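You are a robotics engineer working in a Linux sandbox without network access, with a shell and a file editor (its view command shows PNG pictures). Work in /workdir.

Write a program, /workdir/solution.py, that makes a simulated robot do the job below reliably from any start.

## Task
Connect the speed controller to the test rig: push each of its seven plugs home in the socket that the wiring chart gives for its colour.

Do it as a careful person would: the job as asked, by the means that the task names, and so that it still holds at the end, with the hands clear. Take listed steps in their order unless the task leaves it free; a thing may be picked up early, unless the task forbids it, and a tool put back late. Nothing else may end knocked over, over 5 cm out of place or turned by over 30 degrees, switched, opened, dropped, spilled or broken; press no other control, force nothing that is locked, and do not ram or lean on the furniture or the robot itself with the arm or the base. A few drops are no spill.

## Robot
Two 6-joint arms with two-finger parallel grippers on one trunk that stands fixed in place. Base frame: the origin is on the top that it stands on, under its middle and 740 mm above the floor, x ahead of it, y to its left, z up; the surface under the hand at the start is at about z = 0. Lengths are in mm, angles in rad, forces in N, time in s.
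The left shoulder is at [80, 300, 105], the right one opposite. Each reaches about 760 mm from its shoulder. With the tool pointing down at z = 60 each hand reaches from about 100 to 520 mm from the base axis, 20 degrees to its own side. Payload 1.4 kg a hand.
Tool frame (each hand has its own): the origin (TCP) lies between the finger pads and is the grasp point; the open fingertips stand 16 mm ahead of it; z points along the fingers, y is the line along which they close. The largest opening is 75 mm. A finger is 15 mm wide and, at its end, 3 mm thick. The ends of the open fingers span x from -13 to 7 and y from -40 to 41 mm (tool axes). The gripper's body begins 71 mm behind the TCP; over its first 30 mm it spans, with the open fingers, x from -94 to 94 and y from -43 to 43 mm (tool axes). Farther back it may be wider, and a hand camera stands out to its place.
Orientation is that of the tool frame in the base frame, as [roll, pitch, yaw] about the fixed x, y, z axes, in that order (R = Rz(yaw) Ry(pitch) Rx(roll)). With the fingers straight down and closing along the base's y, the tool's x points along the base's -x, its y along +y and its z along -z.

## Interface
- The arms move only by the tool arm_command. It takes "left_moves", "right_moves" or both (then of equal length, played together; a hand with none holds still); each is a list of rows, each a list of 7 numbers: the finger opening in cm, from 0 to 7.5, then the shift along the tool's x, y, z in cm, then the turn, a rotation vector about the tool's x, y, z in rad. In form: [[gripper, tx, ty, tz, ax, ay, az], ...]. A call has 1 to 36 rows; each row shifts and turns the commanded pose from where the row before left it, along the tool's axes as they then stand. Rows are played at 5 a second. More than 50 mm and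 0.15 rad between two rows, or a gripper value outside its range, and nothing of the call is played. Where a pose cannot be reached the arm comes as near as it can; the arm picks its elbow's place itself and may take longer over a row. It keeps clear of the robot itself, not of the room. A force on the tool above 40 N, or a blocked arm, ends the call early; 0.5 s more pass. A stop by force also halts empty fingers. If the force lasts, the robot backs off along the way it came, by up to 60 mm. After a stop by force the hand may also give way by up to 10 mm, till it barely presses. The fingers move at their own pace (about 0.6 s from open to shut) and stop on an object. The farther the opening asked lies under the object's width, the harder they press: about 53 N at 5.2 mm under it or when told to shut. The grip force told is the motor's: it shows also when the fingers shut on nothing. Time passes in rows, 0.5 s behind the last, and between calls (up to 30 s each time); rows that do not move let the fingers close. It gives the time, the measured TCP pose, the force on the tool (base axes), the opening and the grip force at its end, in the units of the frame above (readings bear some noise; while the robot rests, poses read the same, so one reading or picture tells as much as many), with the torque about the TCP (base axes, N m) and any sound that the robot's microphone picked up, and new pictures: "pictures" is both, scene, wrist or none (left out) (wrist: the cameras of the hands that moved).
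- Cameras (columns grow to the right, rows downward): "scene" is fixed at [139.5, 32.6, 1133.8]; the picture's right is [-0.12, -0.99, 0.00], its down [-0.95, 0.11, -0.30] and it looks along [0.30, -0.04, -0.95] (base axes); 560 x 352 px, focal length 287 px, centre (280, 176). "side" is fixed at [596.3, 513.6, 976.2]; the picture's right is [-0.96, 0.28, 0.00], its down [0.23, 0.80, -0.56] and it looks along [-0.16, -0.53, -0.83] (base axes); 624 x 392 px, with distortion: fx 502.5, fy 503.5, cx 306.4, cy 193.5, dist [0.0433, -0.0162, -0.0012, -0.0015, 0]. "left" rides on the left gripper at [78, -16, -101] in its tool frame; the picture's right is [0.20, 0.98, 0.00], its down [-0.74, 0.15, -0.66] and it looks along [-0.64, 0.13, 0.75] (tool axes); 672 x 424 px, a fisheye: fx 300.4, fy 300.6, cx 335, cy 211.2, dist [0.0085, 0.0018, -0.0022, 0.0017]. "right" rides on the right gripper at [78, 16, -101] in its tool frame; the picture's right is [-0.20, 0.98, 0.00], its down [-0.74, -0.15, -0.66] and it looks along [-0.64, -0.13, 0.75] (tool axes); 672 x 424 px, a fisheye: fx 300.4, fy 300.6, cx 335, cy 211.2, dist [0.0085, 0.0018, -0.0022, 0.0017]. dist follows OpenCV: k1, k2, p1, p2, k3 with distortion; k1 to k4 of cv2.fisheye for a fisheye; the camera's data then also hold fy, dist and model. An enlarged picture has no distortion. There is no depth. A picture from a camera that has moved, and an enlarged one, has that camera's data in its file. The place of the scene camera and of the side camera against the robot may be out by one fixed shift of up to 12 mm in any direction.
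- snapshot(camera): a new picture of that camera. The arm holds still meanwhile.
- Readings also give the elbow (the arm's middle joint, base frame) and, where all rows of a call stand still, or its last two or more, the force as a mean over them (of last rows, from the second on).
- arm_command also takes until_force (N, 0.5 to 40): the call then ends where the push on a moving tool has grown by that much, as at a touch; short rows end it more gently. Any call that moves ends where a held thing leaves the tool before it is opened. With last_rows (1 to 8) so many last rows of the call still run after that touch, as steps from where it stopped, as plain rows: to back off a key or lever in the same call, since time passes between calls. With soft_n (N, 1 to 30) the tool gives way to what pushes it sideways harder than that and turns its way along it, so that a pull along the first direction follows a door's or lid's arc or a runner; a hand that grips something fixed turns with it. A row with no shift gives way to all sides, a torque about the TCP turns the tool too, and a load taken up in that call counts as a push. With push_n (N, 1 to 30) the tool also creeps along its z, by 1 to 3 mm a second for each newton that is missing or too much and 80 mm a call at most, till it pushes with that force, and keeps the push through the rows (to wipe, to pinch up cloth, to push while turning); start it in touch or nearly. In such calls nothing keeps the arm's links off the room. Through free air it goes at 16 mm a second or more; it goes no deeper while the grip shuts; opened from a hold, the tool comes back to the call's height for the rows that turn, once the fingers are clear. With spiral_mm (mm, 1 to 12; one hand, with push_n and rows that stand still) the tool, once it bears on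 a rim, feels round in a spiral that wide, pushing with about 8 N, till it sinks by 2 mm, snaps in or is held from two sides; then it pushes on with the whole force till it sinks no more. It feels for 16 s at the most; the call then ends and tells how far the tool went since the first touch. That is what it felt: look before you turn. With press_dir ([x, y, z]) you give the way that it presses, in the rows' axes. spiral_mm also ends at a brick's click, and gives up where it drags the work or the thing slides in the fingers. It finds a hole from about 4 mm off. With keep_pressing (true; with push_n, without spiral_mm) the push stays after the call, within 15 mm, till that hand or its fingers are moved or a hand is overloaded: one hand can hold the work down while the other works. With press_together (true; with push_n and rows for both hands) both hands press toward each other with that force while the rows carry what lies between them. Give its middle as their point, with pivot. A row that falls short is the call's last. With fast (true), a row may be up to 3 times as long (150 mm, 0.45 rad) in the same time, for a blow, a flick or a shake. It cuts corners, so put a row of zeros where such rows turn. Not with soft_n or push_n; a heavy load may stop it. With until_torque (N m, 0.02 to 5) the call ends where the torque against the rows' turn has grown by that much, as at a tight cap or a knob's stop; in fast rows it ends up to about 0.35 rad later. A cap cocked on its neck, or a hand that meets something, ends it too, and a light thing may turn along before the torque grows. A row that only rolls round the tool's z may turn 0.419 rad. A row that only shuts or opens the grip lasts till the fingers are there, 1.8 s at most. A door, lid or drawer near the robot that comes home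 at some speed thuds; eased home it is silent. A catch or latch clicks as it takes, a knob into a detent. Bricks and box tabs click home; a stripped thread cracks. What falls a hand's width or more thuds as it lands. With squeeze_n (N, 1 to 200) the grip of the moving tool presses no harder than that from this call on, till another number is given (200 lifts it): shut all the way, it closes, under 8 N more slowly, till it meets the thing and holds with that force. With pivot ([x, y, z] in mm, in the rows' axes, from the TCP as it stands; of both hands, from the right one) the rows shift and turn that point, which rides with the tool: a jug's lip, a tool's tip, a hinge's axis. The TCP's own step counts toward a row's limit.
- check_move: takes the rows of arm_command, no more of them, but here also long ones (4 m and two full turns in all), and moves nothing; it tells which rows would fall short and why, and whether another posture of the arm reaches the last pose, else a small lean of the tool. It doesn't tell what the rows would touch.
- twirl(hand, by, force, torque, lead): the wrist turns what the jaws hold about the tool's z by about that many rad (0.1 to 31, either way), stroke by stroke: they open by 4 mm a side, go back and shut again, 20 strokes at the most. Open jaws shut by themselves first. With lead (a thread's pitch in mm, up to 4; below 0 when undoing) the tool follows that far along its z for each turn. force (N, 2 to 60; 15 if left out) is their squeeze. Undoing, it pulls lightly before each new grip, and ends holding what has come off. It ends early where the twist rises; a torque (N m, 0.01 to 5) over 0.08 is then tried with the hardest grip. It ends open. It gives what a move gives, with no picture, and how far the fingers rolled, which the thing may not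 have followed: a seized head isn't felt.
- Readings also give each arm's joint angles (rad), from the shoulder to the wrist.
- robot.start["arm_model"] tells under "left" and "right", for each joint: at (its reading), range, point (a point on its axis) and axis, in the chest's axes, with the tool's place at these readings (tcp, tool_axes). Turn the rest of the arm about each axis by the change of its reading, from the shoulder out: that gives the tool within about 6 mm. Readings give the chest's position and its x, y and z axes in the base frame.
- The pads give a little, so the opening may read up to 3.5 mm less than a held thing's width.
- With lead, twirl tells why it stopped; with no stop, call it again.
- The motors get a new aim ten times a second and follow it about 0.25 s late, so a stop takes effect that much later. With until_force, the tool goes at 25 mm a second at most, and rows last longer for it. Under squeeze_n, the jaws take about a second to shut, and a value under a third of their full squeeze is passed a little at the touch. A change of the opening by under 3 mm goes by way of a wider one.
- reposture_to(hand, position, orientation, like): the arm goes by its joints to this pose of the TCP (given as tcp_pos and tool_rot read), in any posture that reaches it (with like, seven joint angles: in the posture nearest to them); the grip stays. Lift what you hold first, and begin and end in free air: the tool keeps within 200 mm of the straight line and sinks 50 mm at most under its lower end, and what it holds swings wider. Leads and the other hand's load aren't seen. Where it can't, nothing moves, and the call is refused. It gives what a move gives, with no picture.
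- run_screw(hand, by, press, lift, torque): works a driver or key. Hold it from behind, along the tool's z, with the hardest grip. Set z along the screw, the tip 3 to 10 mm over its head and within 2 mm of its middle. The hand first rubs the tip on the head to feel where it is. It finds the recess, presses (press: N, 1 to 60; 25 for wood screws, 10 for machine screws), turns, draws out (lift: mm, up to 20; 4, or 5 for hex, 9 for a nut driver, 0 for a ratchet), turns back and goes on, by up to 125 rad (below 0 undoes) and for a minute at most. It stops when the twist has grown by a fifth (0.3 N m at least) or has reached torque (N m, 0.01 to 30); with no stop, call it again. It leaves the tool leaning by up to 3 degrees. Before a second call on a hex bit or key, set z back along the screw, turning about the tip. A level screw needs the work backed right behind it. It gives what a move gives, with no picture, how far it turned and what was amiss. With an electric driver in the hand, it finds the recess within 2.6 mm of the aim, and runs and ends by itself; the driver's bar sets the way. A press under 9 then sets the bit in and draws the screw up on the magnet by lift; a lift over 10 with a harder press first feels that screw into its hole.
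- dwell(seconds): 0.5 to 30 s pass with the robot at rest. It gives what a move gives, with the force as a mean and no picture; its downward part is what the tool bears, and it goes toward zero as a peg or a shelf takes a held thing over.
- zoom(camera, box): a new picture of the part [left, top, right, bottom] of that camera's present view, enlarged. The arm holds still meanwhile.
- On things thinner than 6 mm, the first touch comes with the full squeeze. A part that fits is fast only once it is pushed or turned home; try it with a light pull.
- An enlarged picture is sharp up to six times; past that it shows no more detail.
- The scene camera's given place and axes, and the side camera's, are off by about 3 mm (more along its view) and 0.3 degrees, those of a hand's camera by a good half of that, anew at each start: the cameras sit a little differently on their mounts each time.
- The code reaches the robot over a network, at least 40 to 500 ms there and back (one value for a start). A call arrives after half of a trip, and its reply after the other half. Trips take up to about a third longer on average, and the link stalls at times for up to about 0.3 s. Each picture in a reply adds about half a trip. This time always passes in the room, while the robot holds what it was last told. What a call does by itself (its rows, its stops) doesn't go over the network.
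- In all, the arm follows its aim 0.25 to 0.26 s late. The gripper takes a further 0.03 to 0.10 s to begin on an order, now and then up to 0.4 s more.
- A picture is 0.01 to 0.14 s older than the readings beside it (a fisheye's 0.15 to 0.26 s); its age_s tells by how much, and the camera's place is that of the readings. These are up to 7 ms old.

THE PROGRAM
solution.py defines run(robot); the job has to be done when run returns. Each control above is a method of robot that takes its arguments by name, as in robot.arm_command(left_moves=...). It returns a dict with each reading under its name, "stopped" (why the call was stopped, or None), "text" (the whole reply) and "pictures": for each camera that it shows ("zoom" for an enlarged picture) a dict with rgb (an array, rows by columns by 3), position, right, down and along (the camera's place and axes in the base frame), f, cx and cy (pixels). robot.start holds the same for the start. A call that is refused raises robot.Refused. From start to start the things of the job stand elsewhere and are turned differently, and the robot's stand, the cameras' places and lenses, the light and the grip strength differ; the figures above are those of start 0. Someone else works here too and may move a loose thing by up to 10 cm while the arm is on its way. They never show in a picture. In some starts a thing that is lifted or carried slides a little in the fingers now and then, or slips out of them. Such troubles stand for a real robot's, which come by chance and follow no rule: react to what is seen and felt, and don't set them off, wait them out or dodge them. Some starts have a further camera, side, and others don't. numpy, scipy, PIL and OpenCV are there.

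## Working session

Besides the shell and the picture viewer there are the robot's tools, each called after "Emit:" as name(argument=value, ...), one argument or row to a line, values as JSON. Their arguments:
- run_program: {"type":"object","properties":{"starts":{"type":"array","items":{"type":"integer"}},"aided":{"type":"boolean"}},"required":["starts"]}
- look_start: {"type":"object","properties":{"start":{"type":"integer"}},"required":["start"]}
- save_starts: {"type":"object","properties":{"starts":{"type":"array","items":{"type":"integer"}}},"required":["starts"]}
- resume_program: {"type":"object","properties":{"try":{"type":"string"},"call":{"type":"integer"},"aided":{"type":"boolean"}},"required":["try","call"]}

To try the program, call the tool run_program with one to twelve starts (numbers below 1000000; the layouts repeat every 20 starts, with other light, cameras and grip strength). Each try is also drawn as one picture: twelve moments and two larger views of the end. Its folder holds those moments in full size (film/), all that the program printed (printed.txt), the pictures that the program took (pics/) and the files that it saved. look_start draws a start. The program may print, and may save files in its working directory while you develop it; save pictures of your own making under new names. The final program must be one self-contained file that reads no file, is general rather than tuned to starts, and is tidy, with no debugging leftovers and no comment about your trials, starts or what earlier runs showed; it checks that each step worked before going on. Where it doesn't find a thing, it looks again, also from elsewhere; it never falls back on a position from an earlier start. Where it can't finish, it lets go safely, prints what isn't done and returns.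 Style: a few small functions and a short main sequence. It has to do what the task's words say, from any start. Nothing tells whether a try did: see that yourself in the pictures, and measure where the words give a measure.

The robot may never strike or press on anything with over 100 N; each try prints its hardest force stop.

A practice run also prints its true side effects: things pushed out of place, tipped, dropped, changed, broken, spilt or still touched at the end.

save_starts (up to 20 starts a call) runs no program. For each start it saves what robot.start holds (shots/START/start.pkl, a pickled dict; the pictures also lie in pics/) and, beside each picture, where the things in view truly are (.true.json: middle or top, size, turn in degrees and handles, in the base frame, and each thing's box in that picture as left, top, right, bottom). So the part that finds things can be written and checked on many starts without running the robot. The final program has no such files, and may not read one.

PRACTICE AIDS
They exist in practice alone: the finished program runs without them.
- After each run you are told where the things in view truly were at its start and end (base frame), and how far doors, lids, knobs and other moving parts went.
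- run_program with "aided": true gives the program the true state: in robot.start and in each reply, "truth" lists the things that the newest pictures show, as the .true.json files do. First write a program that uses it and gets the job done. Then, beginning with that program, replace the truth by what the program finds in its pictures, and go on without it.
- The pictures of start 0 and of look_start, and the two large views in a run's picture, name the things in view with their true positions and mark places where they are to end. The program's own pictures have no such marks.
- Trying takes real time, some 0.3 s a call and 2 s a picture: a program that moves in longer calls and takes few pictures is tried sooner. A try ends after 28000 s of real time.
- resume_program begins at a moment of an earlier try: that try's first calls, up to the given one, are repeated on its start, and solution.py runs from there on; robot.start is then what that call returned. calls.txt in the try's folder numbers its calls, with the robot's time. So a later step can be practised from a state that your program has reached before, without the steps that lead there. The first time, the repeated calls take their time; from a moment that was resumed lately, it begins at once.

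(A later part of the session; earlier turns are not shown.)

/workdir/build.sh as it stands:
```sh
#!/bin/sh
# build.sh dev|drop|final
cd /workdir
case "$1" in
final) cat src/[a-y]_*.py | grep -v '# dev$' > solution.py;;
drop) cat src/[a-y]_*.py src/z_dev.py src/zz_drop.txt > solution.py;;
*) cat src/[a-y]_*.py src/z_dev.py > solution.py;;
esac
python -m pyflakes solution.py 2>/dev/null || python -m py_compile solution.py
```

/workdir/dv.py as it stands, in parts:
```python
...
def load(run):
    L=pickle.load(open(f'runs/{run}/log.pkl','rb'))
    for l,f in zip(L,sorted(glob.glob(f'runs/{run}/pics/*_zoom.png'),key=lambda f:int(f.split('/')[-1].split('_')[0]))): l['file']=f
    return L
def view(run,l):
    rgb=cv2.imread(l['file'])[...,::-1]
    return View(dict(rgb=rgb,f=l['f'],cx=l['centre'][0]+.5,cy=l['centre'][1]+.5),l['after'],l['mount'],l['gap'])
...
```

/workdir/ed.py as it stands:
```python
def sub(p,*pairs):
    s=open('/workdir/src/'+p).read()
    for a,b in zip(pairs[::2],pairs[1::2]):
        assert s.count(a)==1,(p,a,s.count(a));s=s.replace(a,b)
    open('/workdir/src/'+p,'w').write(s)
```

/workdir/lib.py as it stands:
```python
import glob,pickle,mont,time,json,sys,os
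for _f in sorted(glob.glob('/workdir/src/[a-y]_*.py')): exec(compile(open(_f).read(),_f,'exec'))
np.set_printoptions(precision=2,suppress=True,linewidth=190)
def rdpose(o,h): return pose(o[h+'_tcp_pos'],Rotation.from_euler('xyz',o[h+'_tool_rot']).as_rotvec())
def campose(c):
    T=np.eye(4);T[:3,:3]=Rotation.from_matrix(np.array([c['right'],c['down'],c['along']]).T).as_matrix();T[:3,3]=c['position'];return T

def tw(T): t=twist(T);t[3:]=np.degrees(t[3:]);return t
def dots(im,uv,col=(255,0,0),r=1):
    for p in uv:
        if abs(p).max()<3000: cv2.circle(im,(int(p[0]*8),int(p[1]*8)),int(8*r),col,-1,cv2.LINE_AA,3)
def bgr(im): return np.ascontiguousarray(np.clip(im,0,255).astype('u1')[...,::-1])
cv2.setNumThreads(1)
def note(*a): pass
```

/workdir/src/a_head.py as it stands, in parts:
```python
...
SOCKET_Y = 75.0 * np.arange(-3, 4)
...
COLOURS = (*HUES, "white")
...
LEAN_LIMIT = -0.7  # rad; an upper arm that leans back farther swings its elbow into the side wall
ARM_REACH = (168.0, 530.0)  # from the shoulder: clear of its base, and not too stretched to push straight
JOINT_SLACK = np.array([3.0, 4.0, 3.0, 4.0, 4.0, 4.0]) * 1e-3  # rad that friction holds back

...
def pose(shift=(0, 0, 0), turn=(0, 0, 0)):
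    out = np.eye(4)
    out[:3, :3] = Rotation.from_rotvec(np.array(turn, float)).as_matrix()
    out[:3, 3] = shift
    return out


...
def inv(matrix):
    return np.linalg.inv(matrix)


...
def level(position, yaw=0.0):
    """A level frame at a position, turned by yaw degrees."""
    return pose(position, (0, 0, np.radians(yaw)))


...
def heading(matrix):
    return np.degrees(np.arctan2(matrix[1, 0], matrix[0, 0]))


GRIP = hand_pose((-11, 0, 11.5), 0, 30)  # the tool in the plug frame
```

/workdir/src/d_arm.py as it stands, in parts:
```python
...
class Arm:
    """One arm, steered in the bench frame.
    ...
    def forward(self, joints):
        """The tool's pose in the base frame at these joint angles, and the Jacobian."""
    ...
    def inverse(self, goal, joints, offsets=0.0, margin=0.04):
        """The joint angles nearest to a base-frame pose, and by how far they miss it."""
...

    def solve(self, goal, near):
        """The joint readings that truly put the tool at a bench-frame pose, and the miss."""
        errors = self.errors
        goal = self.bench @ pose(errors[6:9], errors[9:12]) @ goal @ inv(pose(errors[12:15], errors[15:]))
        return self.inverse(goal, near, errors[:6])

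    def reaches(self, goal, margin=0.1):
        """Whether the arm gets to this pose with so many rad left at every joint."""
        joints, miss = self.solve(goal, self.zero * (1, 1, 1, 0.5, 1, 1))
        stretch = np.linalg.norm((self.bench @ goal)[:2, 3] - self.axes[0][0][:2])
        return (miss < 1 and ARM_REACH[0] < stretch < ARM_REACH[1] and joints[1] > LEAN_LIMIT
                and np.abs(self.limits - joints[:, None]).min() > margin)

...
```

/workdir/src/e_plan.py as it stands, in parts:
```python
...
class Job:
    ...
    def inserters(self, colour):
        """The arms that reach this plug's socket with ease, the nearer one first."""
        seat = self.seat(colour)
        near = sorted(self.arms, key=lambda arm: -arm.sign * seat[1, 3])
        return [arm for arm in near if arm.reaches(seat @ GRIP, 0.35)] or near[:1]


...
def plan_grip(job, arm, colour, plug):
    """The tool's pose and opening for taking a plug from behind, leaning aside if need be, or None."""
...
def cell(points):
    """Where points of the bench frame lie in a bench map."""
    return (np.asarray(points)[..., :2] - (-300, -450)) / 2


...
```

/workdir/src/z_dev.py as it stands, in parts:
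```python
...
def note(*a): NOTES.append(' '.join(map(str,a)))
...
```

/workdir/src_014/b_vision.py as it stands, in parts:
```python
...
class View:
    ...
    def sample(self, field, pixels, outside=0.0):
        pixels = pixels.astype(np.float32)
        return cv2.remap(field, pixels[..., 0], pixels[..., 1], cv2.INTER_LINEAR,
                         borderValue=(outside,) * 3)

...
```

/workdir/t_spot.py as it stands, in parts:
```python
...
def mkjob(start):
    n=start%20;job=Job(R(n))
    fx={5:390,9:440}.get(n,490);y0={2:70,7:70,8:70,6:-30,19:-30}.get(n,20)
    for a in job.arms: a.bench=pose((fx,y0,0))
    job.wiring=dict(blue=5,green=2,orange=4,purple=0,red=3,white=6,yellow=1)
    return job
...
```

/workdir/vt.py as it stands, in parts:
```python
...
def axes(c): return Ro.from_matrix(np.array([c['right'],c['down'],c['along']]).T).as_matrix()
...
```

```bash
cd /workdir && grep -n "==\|spot\|plug \[\|closed\|\*\[\|!!" runs/014_start45/notes.txt | grep -v snap | cut -c1-200; echo; grep -n "==\|spot\|plug \[\|closed\|\*\[\|!!" runs/015_start5/notes.txt | grep -v snap | cut -c1-200 | head -50; python - <<'EOF'
from lib import *
class R: start=pickle.load(open('shots/0/start.pkl','rb'))
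A={h:Arm(R,h) for h in('left','right')}
for d in ('runs/014_start45','runs/015_start5'):
    for l in pickle.load(open(d+'/log.pkl','rb')):
        a=A[l['side']];T=a.forward(l['joints'])[0];st=np.linalg.norm(T[:2,3]-a.axes[0][0][:2])
        if st<200: print(d,l['n'],l['fn'][-1],l['side'],int(st),T[:3,3],l['joints'])
print(A['left'].limits.T)
EOF
```

```text
24:== green subject green right blockers []
33:    plug [36] 0.68 [ 2.4  0.7 -0.1  0.1  0.2 -0.2] opening 36
34:    closed 20.1 [ 0.7  0.2 -0.4  0.   0.  -0. ]
50:== blue subject red left blockers ['red']
55:    spot [-75  85   8] wish [-95.6 137.9] room [[24.7 26.  33.2 40.5]]
57:    plug [62] 0.73 [ 0.4 -0.5 -0.  -0.5  0.5 -0.4] opening 36
58:    closed 20.0 [ 0.6 -0.2  0.2  0.1 -0.   0.2]
63:== blue subject blue left blockers []
68:    plug [76] 0.81 [ 1.3 -0.3 -0.1 -0.3  0.5 -0.5] opening 36
69:    closed 20.2 [-0.7 -0.5  0.6  0.  -0.5 -0.3]
84:== red subject red left blockers []
88:    plug [99] 0.78 [ 0.9 -0.5  0.1 -0.5  0.5 -0.2] opening 36
89:    closed 20.0 [ 0.5 -0.3  0.2  0.2  0.1  0.2]
104:== purple subject yellow right blockers ['yellow']
109:    spot [-175 -260    8] wish [ -70.4 -247.8] room [[26.3 24.7 22.1 21.7]]
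111:    plug [125] 0.65 [-0.1  0.6  0.   0.3  0.5 -1. ] opening 29
112:    closed 20.1 [ 0.9  0.  -0.2  0.1  0.  -0.3]
113:  *[129] 284s  right hand out of reach, approached as far as the arm can: row 17 (row 17: the arm would meet the robot's body; short by 7.0 mm and 0.0 rad)
115:  *[130] 286s  right hand out of reach, approached as far as the arm can: row 2 (row 2: the arm would meet the robot's body; short by 3.0 mm and 0.0 rad)
120:== purple subject purple right blockers []
126:    plug [139] 0.74 [1.6 0.7 0.  0.3 0.5 0.1] opening 36
127:    closed 20.0 [ 0.9  0.   0.6  0.  -0.1 -0.2]
142:== yellow subject yellow right blockers []
148:    plug [167] 0.77 [ 0.3 -0.2  0.7  0.2  0.4 -1.3] opening 36
149:    closed 20.0 [-2.4  2.4 -2.2 -0.5 -0.6  0.3]
164:== orange subject orange right blockers []
169:    plug [196] 0.76 [ 0.6 -1.   0.2  0.2  0.6 -0.1] opening 36
170:    closed 20.2 [-0.6 -0.3 -0.4 -0.   0.  -0.2]
186:== white subject white left blockers []
190:    plug [224] 1.12 [ 1.2  0.4 -0.3 -0.3 -0.2  0. ] opening 36
191:    closed 20.1 [ 0.6  0.1 -0.6  0.2  0.1  0.1]

24:== green subject green right blockers []
33:    plug [36] 0.57 [ 2.7  0.8 -0.2 -0.1  0.  -0.1] opening 36
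34:    closed 20.5 [-0.4  0.9 -0.  -0.4 -0.3  0.2]
50:== blue subject red left blockers ['red']
55:    spot [-75  85   8] wish [-95.4 138. ] room [[24.7 26.  33.2 40.5]]
57:    plug [62] 0.75 [ 0.2 -0.6  0.1 -0.5  0.3 -0.1] opening 36
58:    closed 19.8 [-0.  -0.8  0.   0.2 -0.2  0.1]
59:!! DROP at [-75.8  85.5  52.7 -96. ]
60:!! red the left arm was stopped: dropped on purpose
66:== blue subject blue left blockers []
72:    plug [75] 0.84 [ 1.1 -0.3 -0.1 -0.3  0.5 -0.2] opening 36
73:    closed 20.2 [ 0.6 -1.1  0.2  0.  -0.3 -0.1]
74:!! DROP at [-54.1 150.9  52.2  -0.1]
75:!! blue the left arm was stopped: dropped on purpose
81:== blue subject blue left blockers []
88:    plug [88] 0.3 [ 2.8 -1.3 -0.2  0.1 -0.1  9.2] opening 36
89:    closed 20.1 [-0.7  0.5 -0.  -0.1  0.  -0.1]
90:!! DROP at [-55.4 149.2  59.1  -0.4]
91:!! blue the left arm was stopped: dropped on purpose
97:== blue subject blue left blockers []
104:    plug [102] 0.32 [ 1.6 -1.6  0.1 -0.2 -0.2  8.6] opening 36
105:    closed 20.1 [-1.1  0.4 -0.1  0.1 -0.2  0.2]
110:!! blue it does not sit well in the fingers
117:== purple subject yellow right blockers ['yellow']
123:    spot [-170 -260    8] wish [ -70.6 -247.3] room [[26.  23.7 22.3 21.7]]
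125:    plug [121] 0.7 [-0.2  0.5  0.2  0.2  0.5 -1.4] opening 29
126:    closed 20.3 [-0.9 -0.5 -0.4  0.1 -0.1  0.2]
127:  *[124] 255s  right hand out of reach, approached as far as the arm can: row 17 (row 17: the arm would meet the robot's body; short by 6.0 mm and 0.0 rad)
129:  *[125] 257s  right hand out of reach, approached as far as the arm can: row 6 (row 6: the arm would meet the robot's body; short by 3.0 mm and 0.0 rad)
135:== purple subject purple right blockers []
142:    plug [134] 0.73 [ 1.8  0.8 -0.2  0.1  0.5 -0.5] opening 36
143:    closed 20.1 [ 0.3  1.2  0.8 -0.3 -0.2  0.3]
159:== yellow subject yellow right blockers []
166:    plug [162] 0.73 [ 0.6 -1.4  0.   0.1  0.3 -1. ] opening 36
167:    closed 20.7 [-2.9 -0.3 -1.5  0.2 -0.5  0.2]
184:== white subject white left blockers []
190:    plug [196] 1.17 [ 1.   0.6 -0.2 -0.2 -0.1  0.2] opening 36
191:    closed 19.9 [-0.7  1.5  0.  -0.1 -0.3 -0.1]
206:== red subject red left blockers []
212:    plug [218] 0.77 [ 0.8 -0.9  0.1 -0.4  0.4  0.1] opening 36
213:    closed 20.0 [-0.1  1.  -1.   0.  -0.1  0.1]
229:== orange subject orange right blockers []
235:    plug [244] 0.72 [ 0.8 -1.3  0.1  0.1  0.6 -0.6] opening 36
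236:    closed 19.8 [0.9 1.2 0.6 0.2 0.1 0.2]
263:== blue subject blue left blockers []
268:    plug [291] 0.83 [ 0.3 -0.2 -0.  -0.3  0.  -0.3] opening 36
269:    closed 19.8 [-0.1  0.4 -0.7  0.1  0.3  0.1]
runs/014_start45 3 find_camera left 199 [259.05 308.62 129.6 ] [-0.04 -0.11  1.91  1.34  1.57 -0.03]
runs/014_start45 7 find_camera left 189 [248.67 318.83 169.69] [-0.09 -0.29  1.88  1.38  1.56 -0.09]
runs/014_start45 13 find_camera right 190 [ 249.36 -318.91  169.17] [-0.09 -0.29  1.88  1.38  1.55 -0.09]
runs/014_start45 27 look_over left 180 [198.17 184.41 189.49] [ 0.66 -0.4   1.87  1.43  1.71  0.7 ]
runs/014_start45 123 look_over right 163 [ 205.18 -225.96  193.18] [ 0.5  -0.45  1.88  1.45  1.7   0.38]
runs/014_start45 135 look_over right 154 [ 201.78 -238.77  190.48] [ 0.45 -0.48  1.9   1.45  1.69  0.32]
runs/014_start45 165 look_over right 151 [ 203.18 -249.88  189.58] [ 0.38 -0.49  1.91  1.45  1.67  0.26]
runs/014_start45 167 pick right 165 [ 216.32 -246.25   69.87] [ 0.68 -0.65  2.52  0.92  2.03  0.48]
runs/014_start45 194 look_over right 145 [ 201.18 -265.79  190.48] [ 0.28 -0.52  1.92  1.46  1.65  0.17]
runs/014_start45 222 look_over left 142 [199.78 326.34 189.98] [-0.24 -0.55  1.94  1.45  1.48 -0.18]
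runs/015_start5 3 find_camera left 199 [258.91 309.7  130.56] [-0.04 -0.1   1.9   1.35  1.57 -0.04]
runs/015_start5 7 find_camera left 190 [249.62 320.51 169.04] [-0.1  -0.28  1.87  1.38  1.55 -0.1 ]
runs/015_start5 9 find_camera right 199 [ 258.95 -309.12  130.91] [-0.03 -0.1   1.9   1.35  1.57 -0.04]
runs/015_start5 13 find_camera right 191 [ 250.57 -318.62  168.92] [-0.09 -0.28  1.87  1.38  1.55 -0.09]
runs/015_start5 27 look_over left 179 [198.11 184.69 192.24] [ 0.66 -0.39  1.85  1.45  1.7   0.69]
runs/015_start5 86 look_over left 198 [196.6  155.99 190.44] [ 0.77 -0.33  1.82  1.43  1.71  0.8 ]
runs/015_start5 98 look_over left 198 [195.4  154.69 189.54] [ 0.78 -0.33  1.82  1.43  1.71  0.82]
runs/015_start5 119 look_over right 162 [ 203.08 -223.32  192.33] [ 0.52 -0.45  1.88  1.45  1.7   0.4 ]
runs/015_start5 130 look_over right 154 [ 203.28 -242.22  190.33] [ 0.42 -0.47  1.9   1.45  1.68  0.3 ]
runs/015_start5 160 look_over right 150 [ 202.88 -252.72  188.23] [ 0.36 -0.49  1.92  1.45  1.67  0.24]
runs/015_start5 162 pick right 167 [ 218.5  -245.94   72.74] [ 0.68 -0.63  2.5   0.93  2.04  0.5 ]
runs/015_start5 194 look_over left 144 [201.73 326.41 191.12] [-0.25 -0.53  1.93  1.45  1.47 -0.19]
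runs/015_start5 242 look_over right 145 [ 201.68 -265.62  190.73] [ 0.28 -0.51  1.92  1.46  1.65  0.16]
runs/015_start5 289 look_over left 199 [195.7  153.49 191.04] [ 0.78 -0.33  1.82  1.42  1.71  0.81]
[[-2.58 -1.54  0.03 -1.54  0.03 -2.06]
 [ 3.02  2.06  3.05  1.54  3.11  2.06]]
```

```bash
cd /workdir && python - <<'EOF'
from ed import sub
sub('a_head.py','''ARM_REACH = (168.0, 530.0)  # from the shoulder: clear of its base, and not too stretched to push straight
''','''ARM_REACH = 522.0  # farther from its shoulder, the arm is too stretched to push straight
ARM_ROOM = 185.0  # nearer to it, the hand's camera comes close to the arm's base
''')
sub('d_arm.py','''    def solve(self, goal, near):
        """The joint readings that truly put the tool at a bench-frame pose, and the miss."""
        errors = self.errors
        goal = self.bench @ pose(errors[6:9], errors[9:12]) @ goal @ inv(pose(errors[12:15], errors[15:]))
        return self.inverse(goal, near, errors[:6])
''','''    def in_base(self, goal):
        """A bench-frame pose in the base frame."""
        return self.bench @ pose(self.errors[6:9], self.errors[9:12]) @ goal

    def solve(self, goal, near):
        """The joint readings that truly put the tool at a bench-frame pose, and the miss."""
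        rest = pose(self.errors[12:15], self.errors[15:])
        return self.inverse(self.in_base(goal) @ inv(rest), near, self.errors[:6])

    def stretch(self, goal):
        """How far out from the shoulder a pose lies."""
        return np.linalg.norm(self.in_base(goal)[:2, 3] - self.axes[0][0][:2])
''','''        stretch = np.linalg.norm((self.bench @ goal)[:2, 3] - self.axes[0][0][:2])
        return (miss < 1 and ARM_REACH[0] < stretch < ARM_REACH[1] and joints[1] > LEAN_LIMIT
''','''        return (miss < 1 and self.stretch(goal) < ARM_REACH and joints[1] > LEAN_LIMIT
''')
EOF
grep -n "plan_grip(job, arm, colour, level" -B2 -A4 src/e_plan.py; cat t_spot.py
```

```text
143-    view.room = room  # dev
144-    for spot in spots[np.argsort(cost)[:400:2]]:
145:        if all(plan_grip(job, arm, colour, level(spot, heading(wish))) for arm in arms):
146-            note('    spot', spot, 'wish', wish[:2, 3], 'room', view.sample(room, cell(spot + np.outer((-18, -5, 8, 18), wish[:3, 0]))[None]))  # dev
147-            return level(spot, heading(wish))
148-    raise Setback("there is no free place to lay it")
from dv import *
import re
class R:
    Refused=RuntimeError
    def __init__(s,n): s.start=pickle.load(open(f'shots/{n}/start.pkl','rb'))
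def mkjob(start):
    n=start%20;job=Job(R(n))
    fx={5:390,9:440}.get(n,490);y0={2:70,7:70,8:70,6:-30,19:-30}.get(n,20)
    for a in job.arms: a.bench=pose((fx,y0,0))
    job.wiring=dict(blue=5,green=2,orange=4,purple=0,red=3,white=6,yellow=1)
    return job
def cases(run):
    start=int(run.split('start')[1]);job=mkjob(start);L={l['n']:l for l in load(run)};last=None;rooms=(l for l in L.values() if 'room' in l['notes'])
    for line in open(f'runs/{run}/notes.txt'):
        w=line.replace('[',' ').replace(']',' ').split()
        if not w: continue
        if w[0]=='!!': return
        if w[0]=='see':
            if not w[1].isdigit(): w.insert(1,'0')
            last=int(w[1]);v=list(map(float,w[4:]));job.lying[w[2]]=level(v[:3],v[4]);job.first_y.setdefault(w[2],v[1])
        if w[0]=='==': main,subj,side=w[1],w[3],w[4]
        if 'snap' in line and main in job.lying: job.home.add(main);job.lying.pop(main)
        if w[0]=='spot': yield job,main,subj,side,view(run,next(rooms)),list(map(float,w[1:4]))
if __name__=='__main__':
    ims=[]
    for run in sorted(os.path.basename(d) for p in sys.argv[2:] for d in glob.glob(f'runs/{p}*')):
        for job,main,subj,side,v,old in cases(run):
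            if subj!=sys.argv[1]: continue
            arm=job.arms[side=='right']
            try:
                if main==subj:
                    able=job.inserters(subj);spot=free_spot(job,v,subj,relay_place(job,subj,able[0]),[arm,able[0]])
                else: spot=free_spot(job,v,subj,job.lying[subj],[arm],main)
            except Setback as e: print(run,e);continue
            print(run,subj,job.lying[subj][:2,3].round(),'old',old[:2],'new',spot[:2,3])
            cy=job.lying[subj][1,3]*.8 if main!=subj else 0
            P=inv(v.camera)@pose((-110,cy,4))@pose(turn=(0,0,-np.pi/2))@pose(turn=(np.pi,0,0))
            im=np.clip(v.flatten(v.rgb,P,320,260,1)*1.3,0,255).astype('u1').copy()
            px=lambda p:np.c_[160-(p[:,1]-cy),130-(p[:,0]+110)]
            cv2.polylines(im,[cv2.convexHull(px(apply(spot,box_corners((2,0,0),(23,10.5,0)))).astype('i'))],True,(0,255,255),1)
            if main!=subj: dots(im,px(lead_course(job,main)),(255,0,255),1)
            cv2.putText(im,run,(3,12),0,.4,(255,255,255),1);ims.append(bgr(im))
    mont.mont(ims,'v/a.png',4)
```

```bash
cd /workdir && python - <<'EOF'
from ed import sub
sub('e_plan.py','''    for spot in spots[np.argsort(cost)[:400:2]]:
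        if all(plan_grip(job, arm, colour, level(spot, heading(wish))) for arm in arms):
            note('    spot', spot, 'wish', wish[:2, 3], 'room', view.sample(room, cell(spot + np.outer((-18, -5, 8, 18), wish[:3, 0]))[None]))  # dev
            return level(spot, heading(wish))
''','''    for spot in spots[np.argsort(cost)[:600:2]]:
        place = level(spot, heading(wish))
        if all(arm.stretch(place) > ARM_ROOM and plan_grip(job, arm, colour, place) for arm in arms):
            note('    spot', spot, 'wish', wish[:2, 3], 'room', view.sample(room, cell(spot + np.outer((-18, -5, 8, 18), wish[:3, 0]))[None]))  # dev
            return place
''')
EOF
for c in yellow green purple red; do python t_spot.py $c 014 2>&1 | tail -14; done
python - <<'EOF'
from t_spot import *
for n in (0,2,6,5,9):
    j=mkjob(n);print(n,{c:[a.side[0] for a in j.inserters(c)] for c in sorted(COLOURS,key=j.wiring.get)})
EOF
```

```text
014_start40 yellow [-122. -232.] old [-160.0, -235.0] new [-160. -235.]
014_start41 yellow [-116. -223.] old [-175.0, -255.0] new [-175. -255.]
014_start42 yellow [ -67. -250.] old [-155.0, -265.0] new [-155. -265.]
014_start43 yellow [ -88. -238.] old [-175.0, -245.0] new [-175. -245.]
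014_start44 yellow [ -75. -234.] old [-170.0, -250.0] new [-160. -255.]
014_start45 yellow [ -70. -248.] old [-175.0, -260.0] new [ -50. -185.]
014_start46 yellow [ -85. -230.] old [-135.0, -240.0] new [-135. -245.]
014_start47 yellow [ -51. -220.] old [-175.0, -240.0] new [-175. -240.]
014_start48 yellow [ -53. -210.] old [-130.0, -250.0] new [-130. -250.]
014_start50 yellow [ -90. -234.] old [-165.0, -255.0] new [-165. -255.]
014_start51 yellow [-121. -244.] old [-160.0, -250.0] new [-150. -250.]
Traceback (most recent call last):
  File "/workdir/t_spot.py", line 43, in <module>
    mont.mont(ims,'v/a.png',4)
    ~~~~~~~~~^^^^^^^^^^^^^^^^^
  File "/workdir/mont.py", line 5, in mont
    H=max(i.shape[0] for i in ims);W=max(i.shape[1] for i in ims)
ValueError: max() iterable argument is empty
Traceback (most recent call last):
  File "/workdir/t_spot.py", line 43, in <module>
    mont.mont(ims,'v/a.png',4)
    ~~~~~~~~~^^^^^^^^^^^^^^^^^
  File "/workdir/mont.py", line 5, in mont
    H=max(i.shape[0] for i in ims);W=max(i.shape[1] for i in ims)
ValueError: max() iterable argument is empty
014_start40 red [-111.  103.] old [-75.0, 75.0] new [-75.  75.]
014_start42 red [-80. 120.] old [-85.0, 85.0] new [-85.  85.]
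014_start43 red [-86. 101.] old [-50.0, 80.0] new [-50.  80.]
014_start45 red [-96. 137.] old [-75.0, 85.0] new [-75.  85.]
014_start46 red [-38. 111.] old [-50.0, 85.0] new [-50.  85.]
014_start47 red [-98. 118.] old [-110.0, 75.0] new [-110.   75.]
014_start48 red [-99. 155.] old [-75.0, 80.0] new [-75.  80.]
014_start49 red [-34. 121.] old [-55.0, 85.0] new [-55.  85.]
014_start50 red [-98. 143.] old [-75.0, 80.0] new [-75.  80.]
0 {'purple': ['r'], 'yellow': ['r'], 'green': ['r'], 'red': ['l', 'r'], 'orange': ['l'], 'blue': ['l'], 'white': ['l']}
2 {'purple': ['r'], 'yellow': ['r'], 'green': ['r', 'l'], 'red': ['l'], 'orange': ['l'], 'blue': ['l'], 'white': ['l']}
6 {'purple': ['r'], 'yellow': ['r'], 'green': ['r'], 'red': ['r'], 'orange': ['l'], 'blue': ['l'], 'white': ['l']}
5 {'purple': ['r'], 'yellow': ['r'], 'green': ['r', 'l'], 'red': ['l', 'r'], 'orange': ['l', 'r'], 'blue': ['l'], 'white': ['l']}
9 {'purple': ['r'], 'yellow': ['r'], 'green': ['r', 'l'], 'red': ['l', 'r'], 'orange': ['l'], 'blue': ['l'], 'white': ['l']}
```

```bash
cd /workdir && grep "==" runs/014_start46/notes.txt; python - <<'EOF'
from t_spot import *
for n in (0,2,6,19,5,9):
    j=mkjob(n)
    for a in j.arms:
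        out=[]
        for y in SOCKET_Y:
            g=pose((-13,y,38))@GRIP;q,m=a.solve(g,a.zero*(1,1,1,.5,1,1))
            out.append('%d/%.2f/%.2f'%(a.stretch(g),q[1],np.abs(a.limits-q[:,None]).min()))
        print(n,a.side[0],a.axes[0][0],' '.join(out))
EOF
```

```text
== blue subject red left blockers ['red']
== blue subject blue left blockers []
== purple subject yellow right blockers ['yellow']
== purple subject purple right blockers []
== green subject green right blockers []
== red subject red left blockers []
== yellow subject yellow right blockers []
== orange subject orange right blockers []
== orange subject orange left blockers []
== white subject white left blockers []
0 l [ 59.9 299.9  64.1] 647/1.27/0.20 591/1.23/0.21 539/0.90/0.54 493/0.63/0.77 454/0.46/0.91 426/0.34/1.00 409/0.27/1.05
0 r [  59.9 -300.1   64.1] 417/0.30/1.03 440/0.40/0.96 474/0.54/0.84 517/0.76/0.67 566/1.22/0.21 621/1.25/0.21 679/1.29/0.21
2 l [ 60.  299.7  64. ] 609/1.24/0.21 555/1.05/0.39 507/0.71/0.71 466/0.51/0.87 434/0.37/0.97 413/0.28/1.04 406/0.25/1.06
2 r [  60.  -300.3   64. ] 431/0.36/0.98 461/0.49/0.89 502/0.68/0.73 549/0.98/0.46 602/1.24/0.20 659/1.28/0.20 720/1.32/0.20
6 l [ 59.8 299.9  64.2] 687/1.30/0.21 628/1.26/0.21 573/1.22/0.21 523/0.79/0.64 479/0.57/0.83 444/0.41/0.95 419/0.31/1.02
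6 r [  59.8 -300.1   64.2] 408/0.26/1.05 423/0.32/1.01 450/0.44/0.93 487/0.61/0.79 533/0.85/0.58 584/1.23/0.20 640/1.27/0.20
19 l [ 60.  299.9  64.1] 687/1.30/0.21 628/1.26/0.21 573/1.22/0.21 523/0.79/0.64 479/0.57/0.83 444/0.41/0.95 419/0.31/1.02
19 r [  60.  -300.1   64.1] 408/0.26/1.05 423/0.32/1.01 450/0.44/0.93 487/0.61/0.79 532/0.85/0.58 584/1.23/0.21 640/1.26/0.21
5 l [ 59.9 300.   64.2] 590/1.23/0.20 527/0.92/0.41 468/0.59/0.69 414/0.36/0.85 368/0.16/0.97 332/0.00/0.89 311/-0.10/0.79
5 r [  59.9 -300.    64.2] 320/-0.05/0.83 350/0.08/0.98 392/0.26/0.91 442/0.48/0.77 499/0.75/0.57 560/1.22/0.16 625/1.25/0.21
9 l [ 60.  299.8  64.1] 617/1.25/0.21 558/1.22/0.18 502/0.72/0.64 452/0.48/0.83 410/0.31/0.96 378/0.17/1.04 360/0.09/0.97
9 r [  60.  -300.2   64.1] 368/0.12/1.02 394/0.24/1.00 432/0.40/0.89 478/0.60/0.74 531/0.90/0.49 589/1.23/0.21 651/1.27/0.21
```

```bash
cd /workdir && sed -i 's/^ARM_REACH = 522.0/ARM_REACH = 528.0/' src/a_head.py && ./build.sh dev && grep -n "ARM_REACH\|ARM_ROOM" solution.py
```

```text
44:ARM_REACH = 528.0  # farther from its shoulder, the arm is too stretched to push straight
45:ARM_ROOM = 185.0  # nearer to it, the hand's camera comes close to the arm's base
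664:        return (miss < 1 and self.stretch(goal) < ARM_REACH and joints[1] > LEAN_LIMIT
935:        if all(arm.stretch(place) > ARM_ROOM and plan_grip(job, arm, colour, place) for arm in arms):
```

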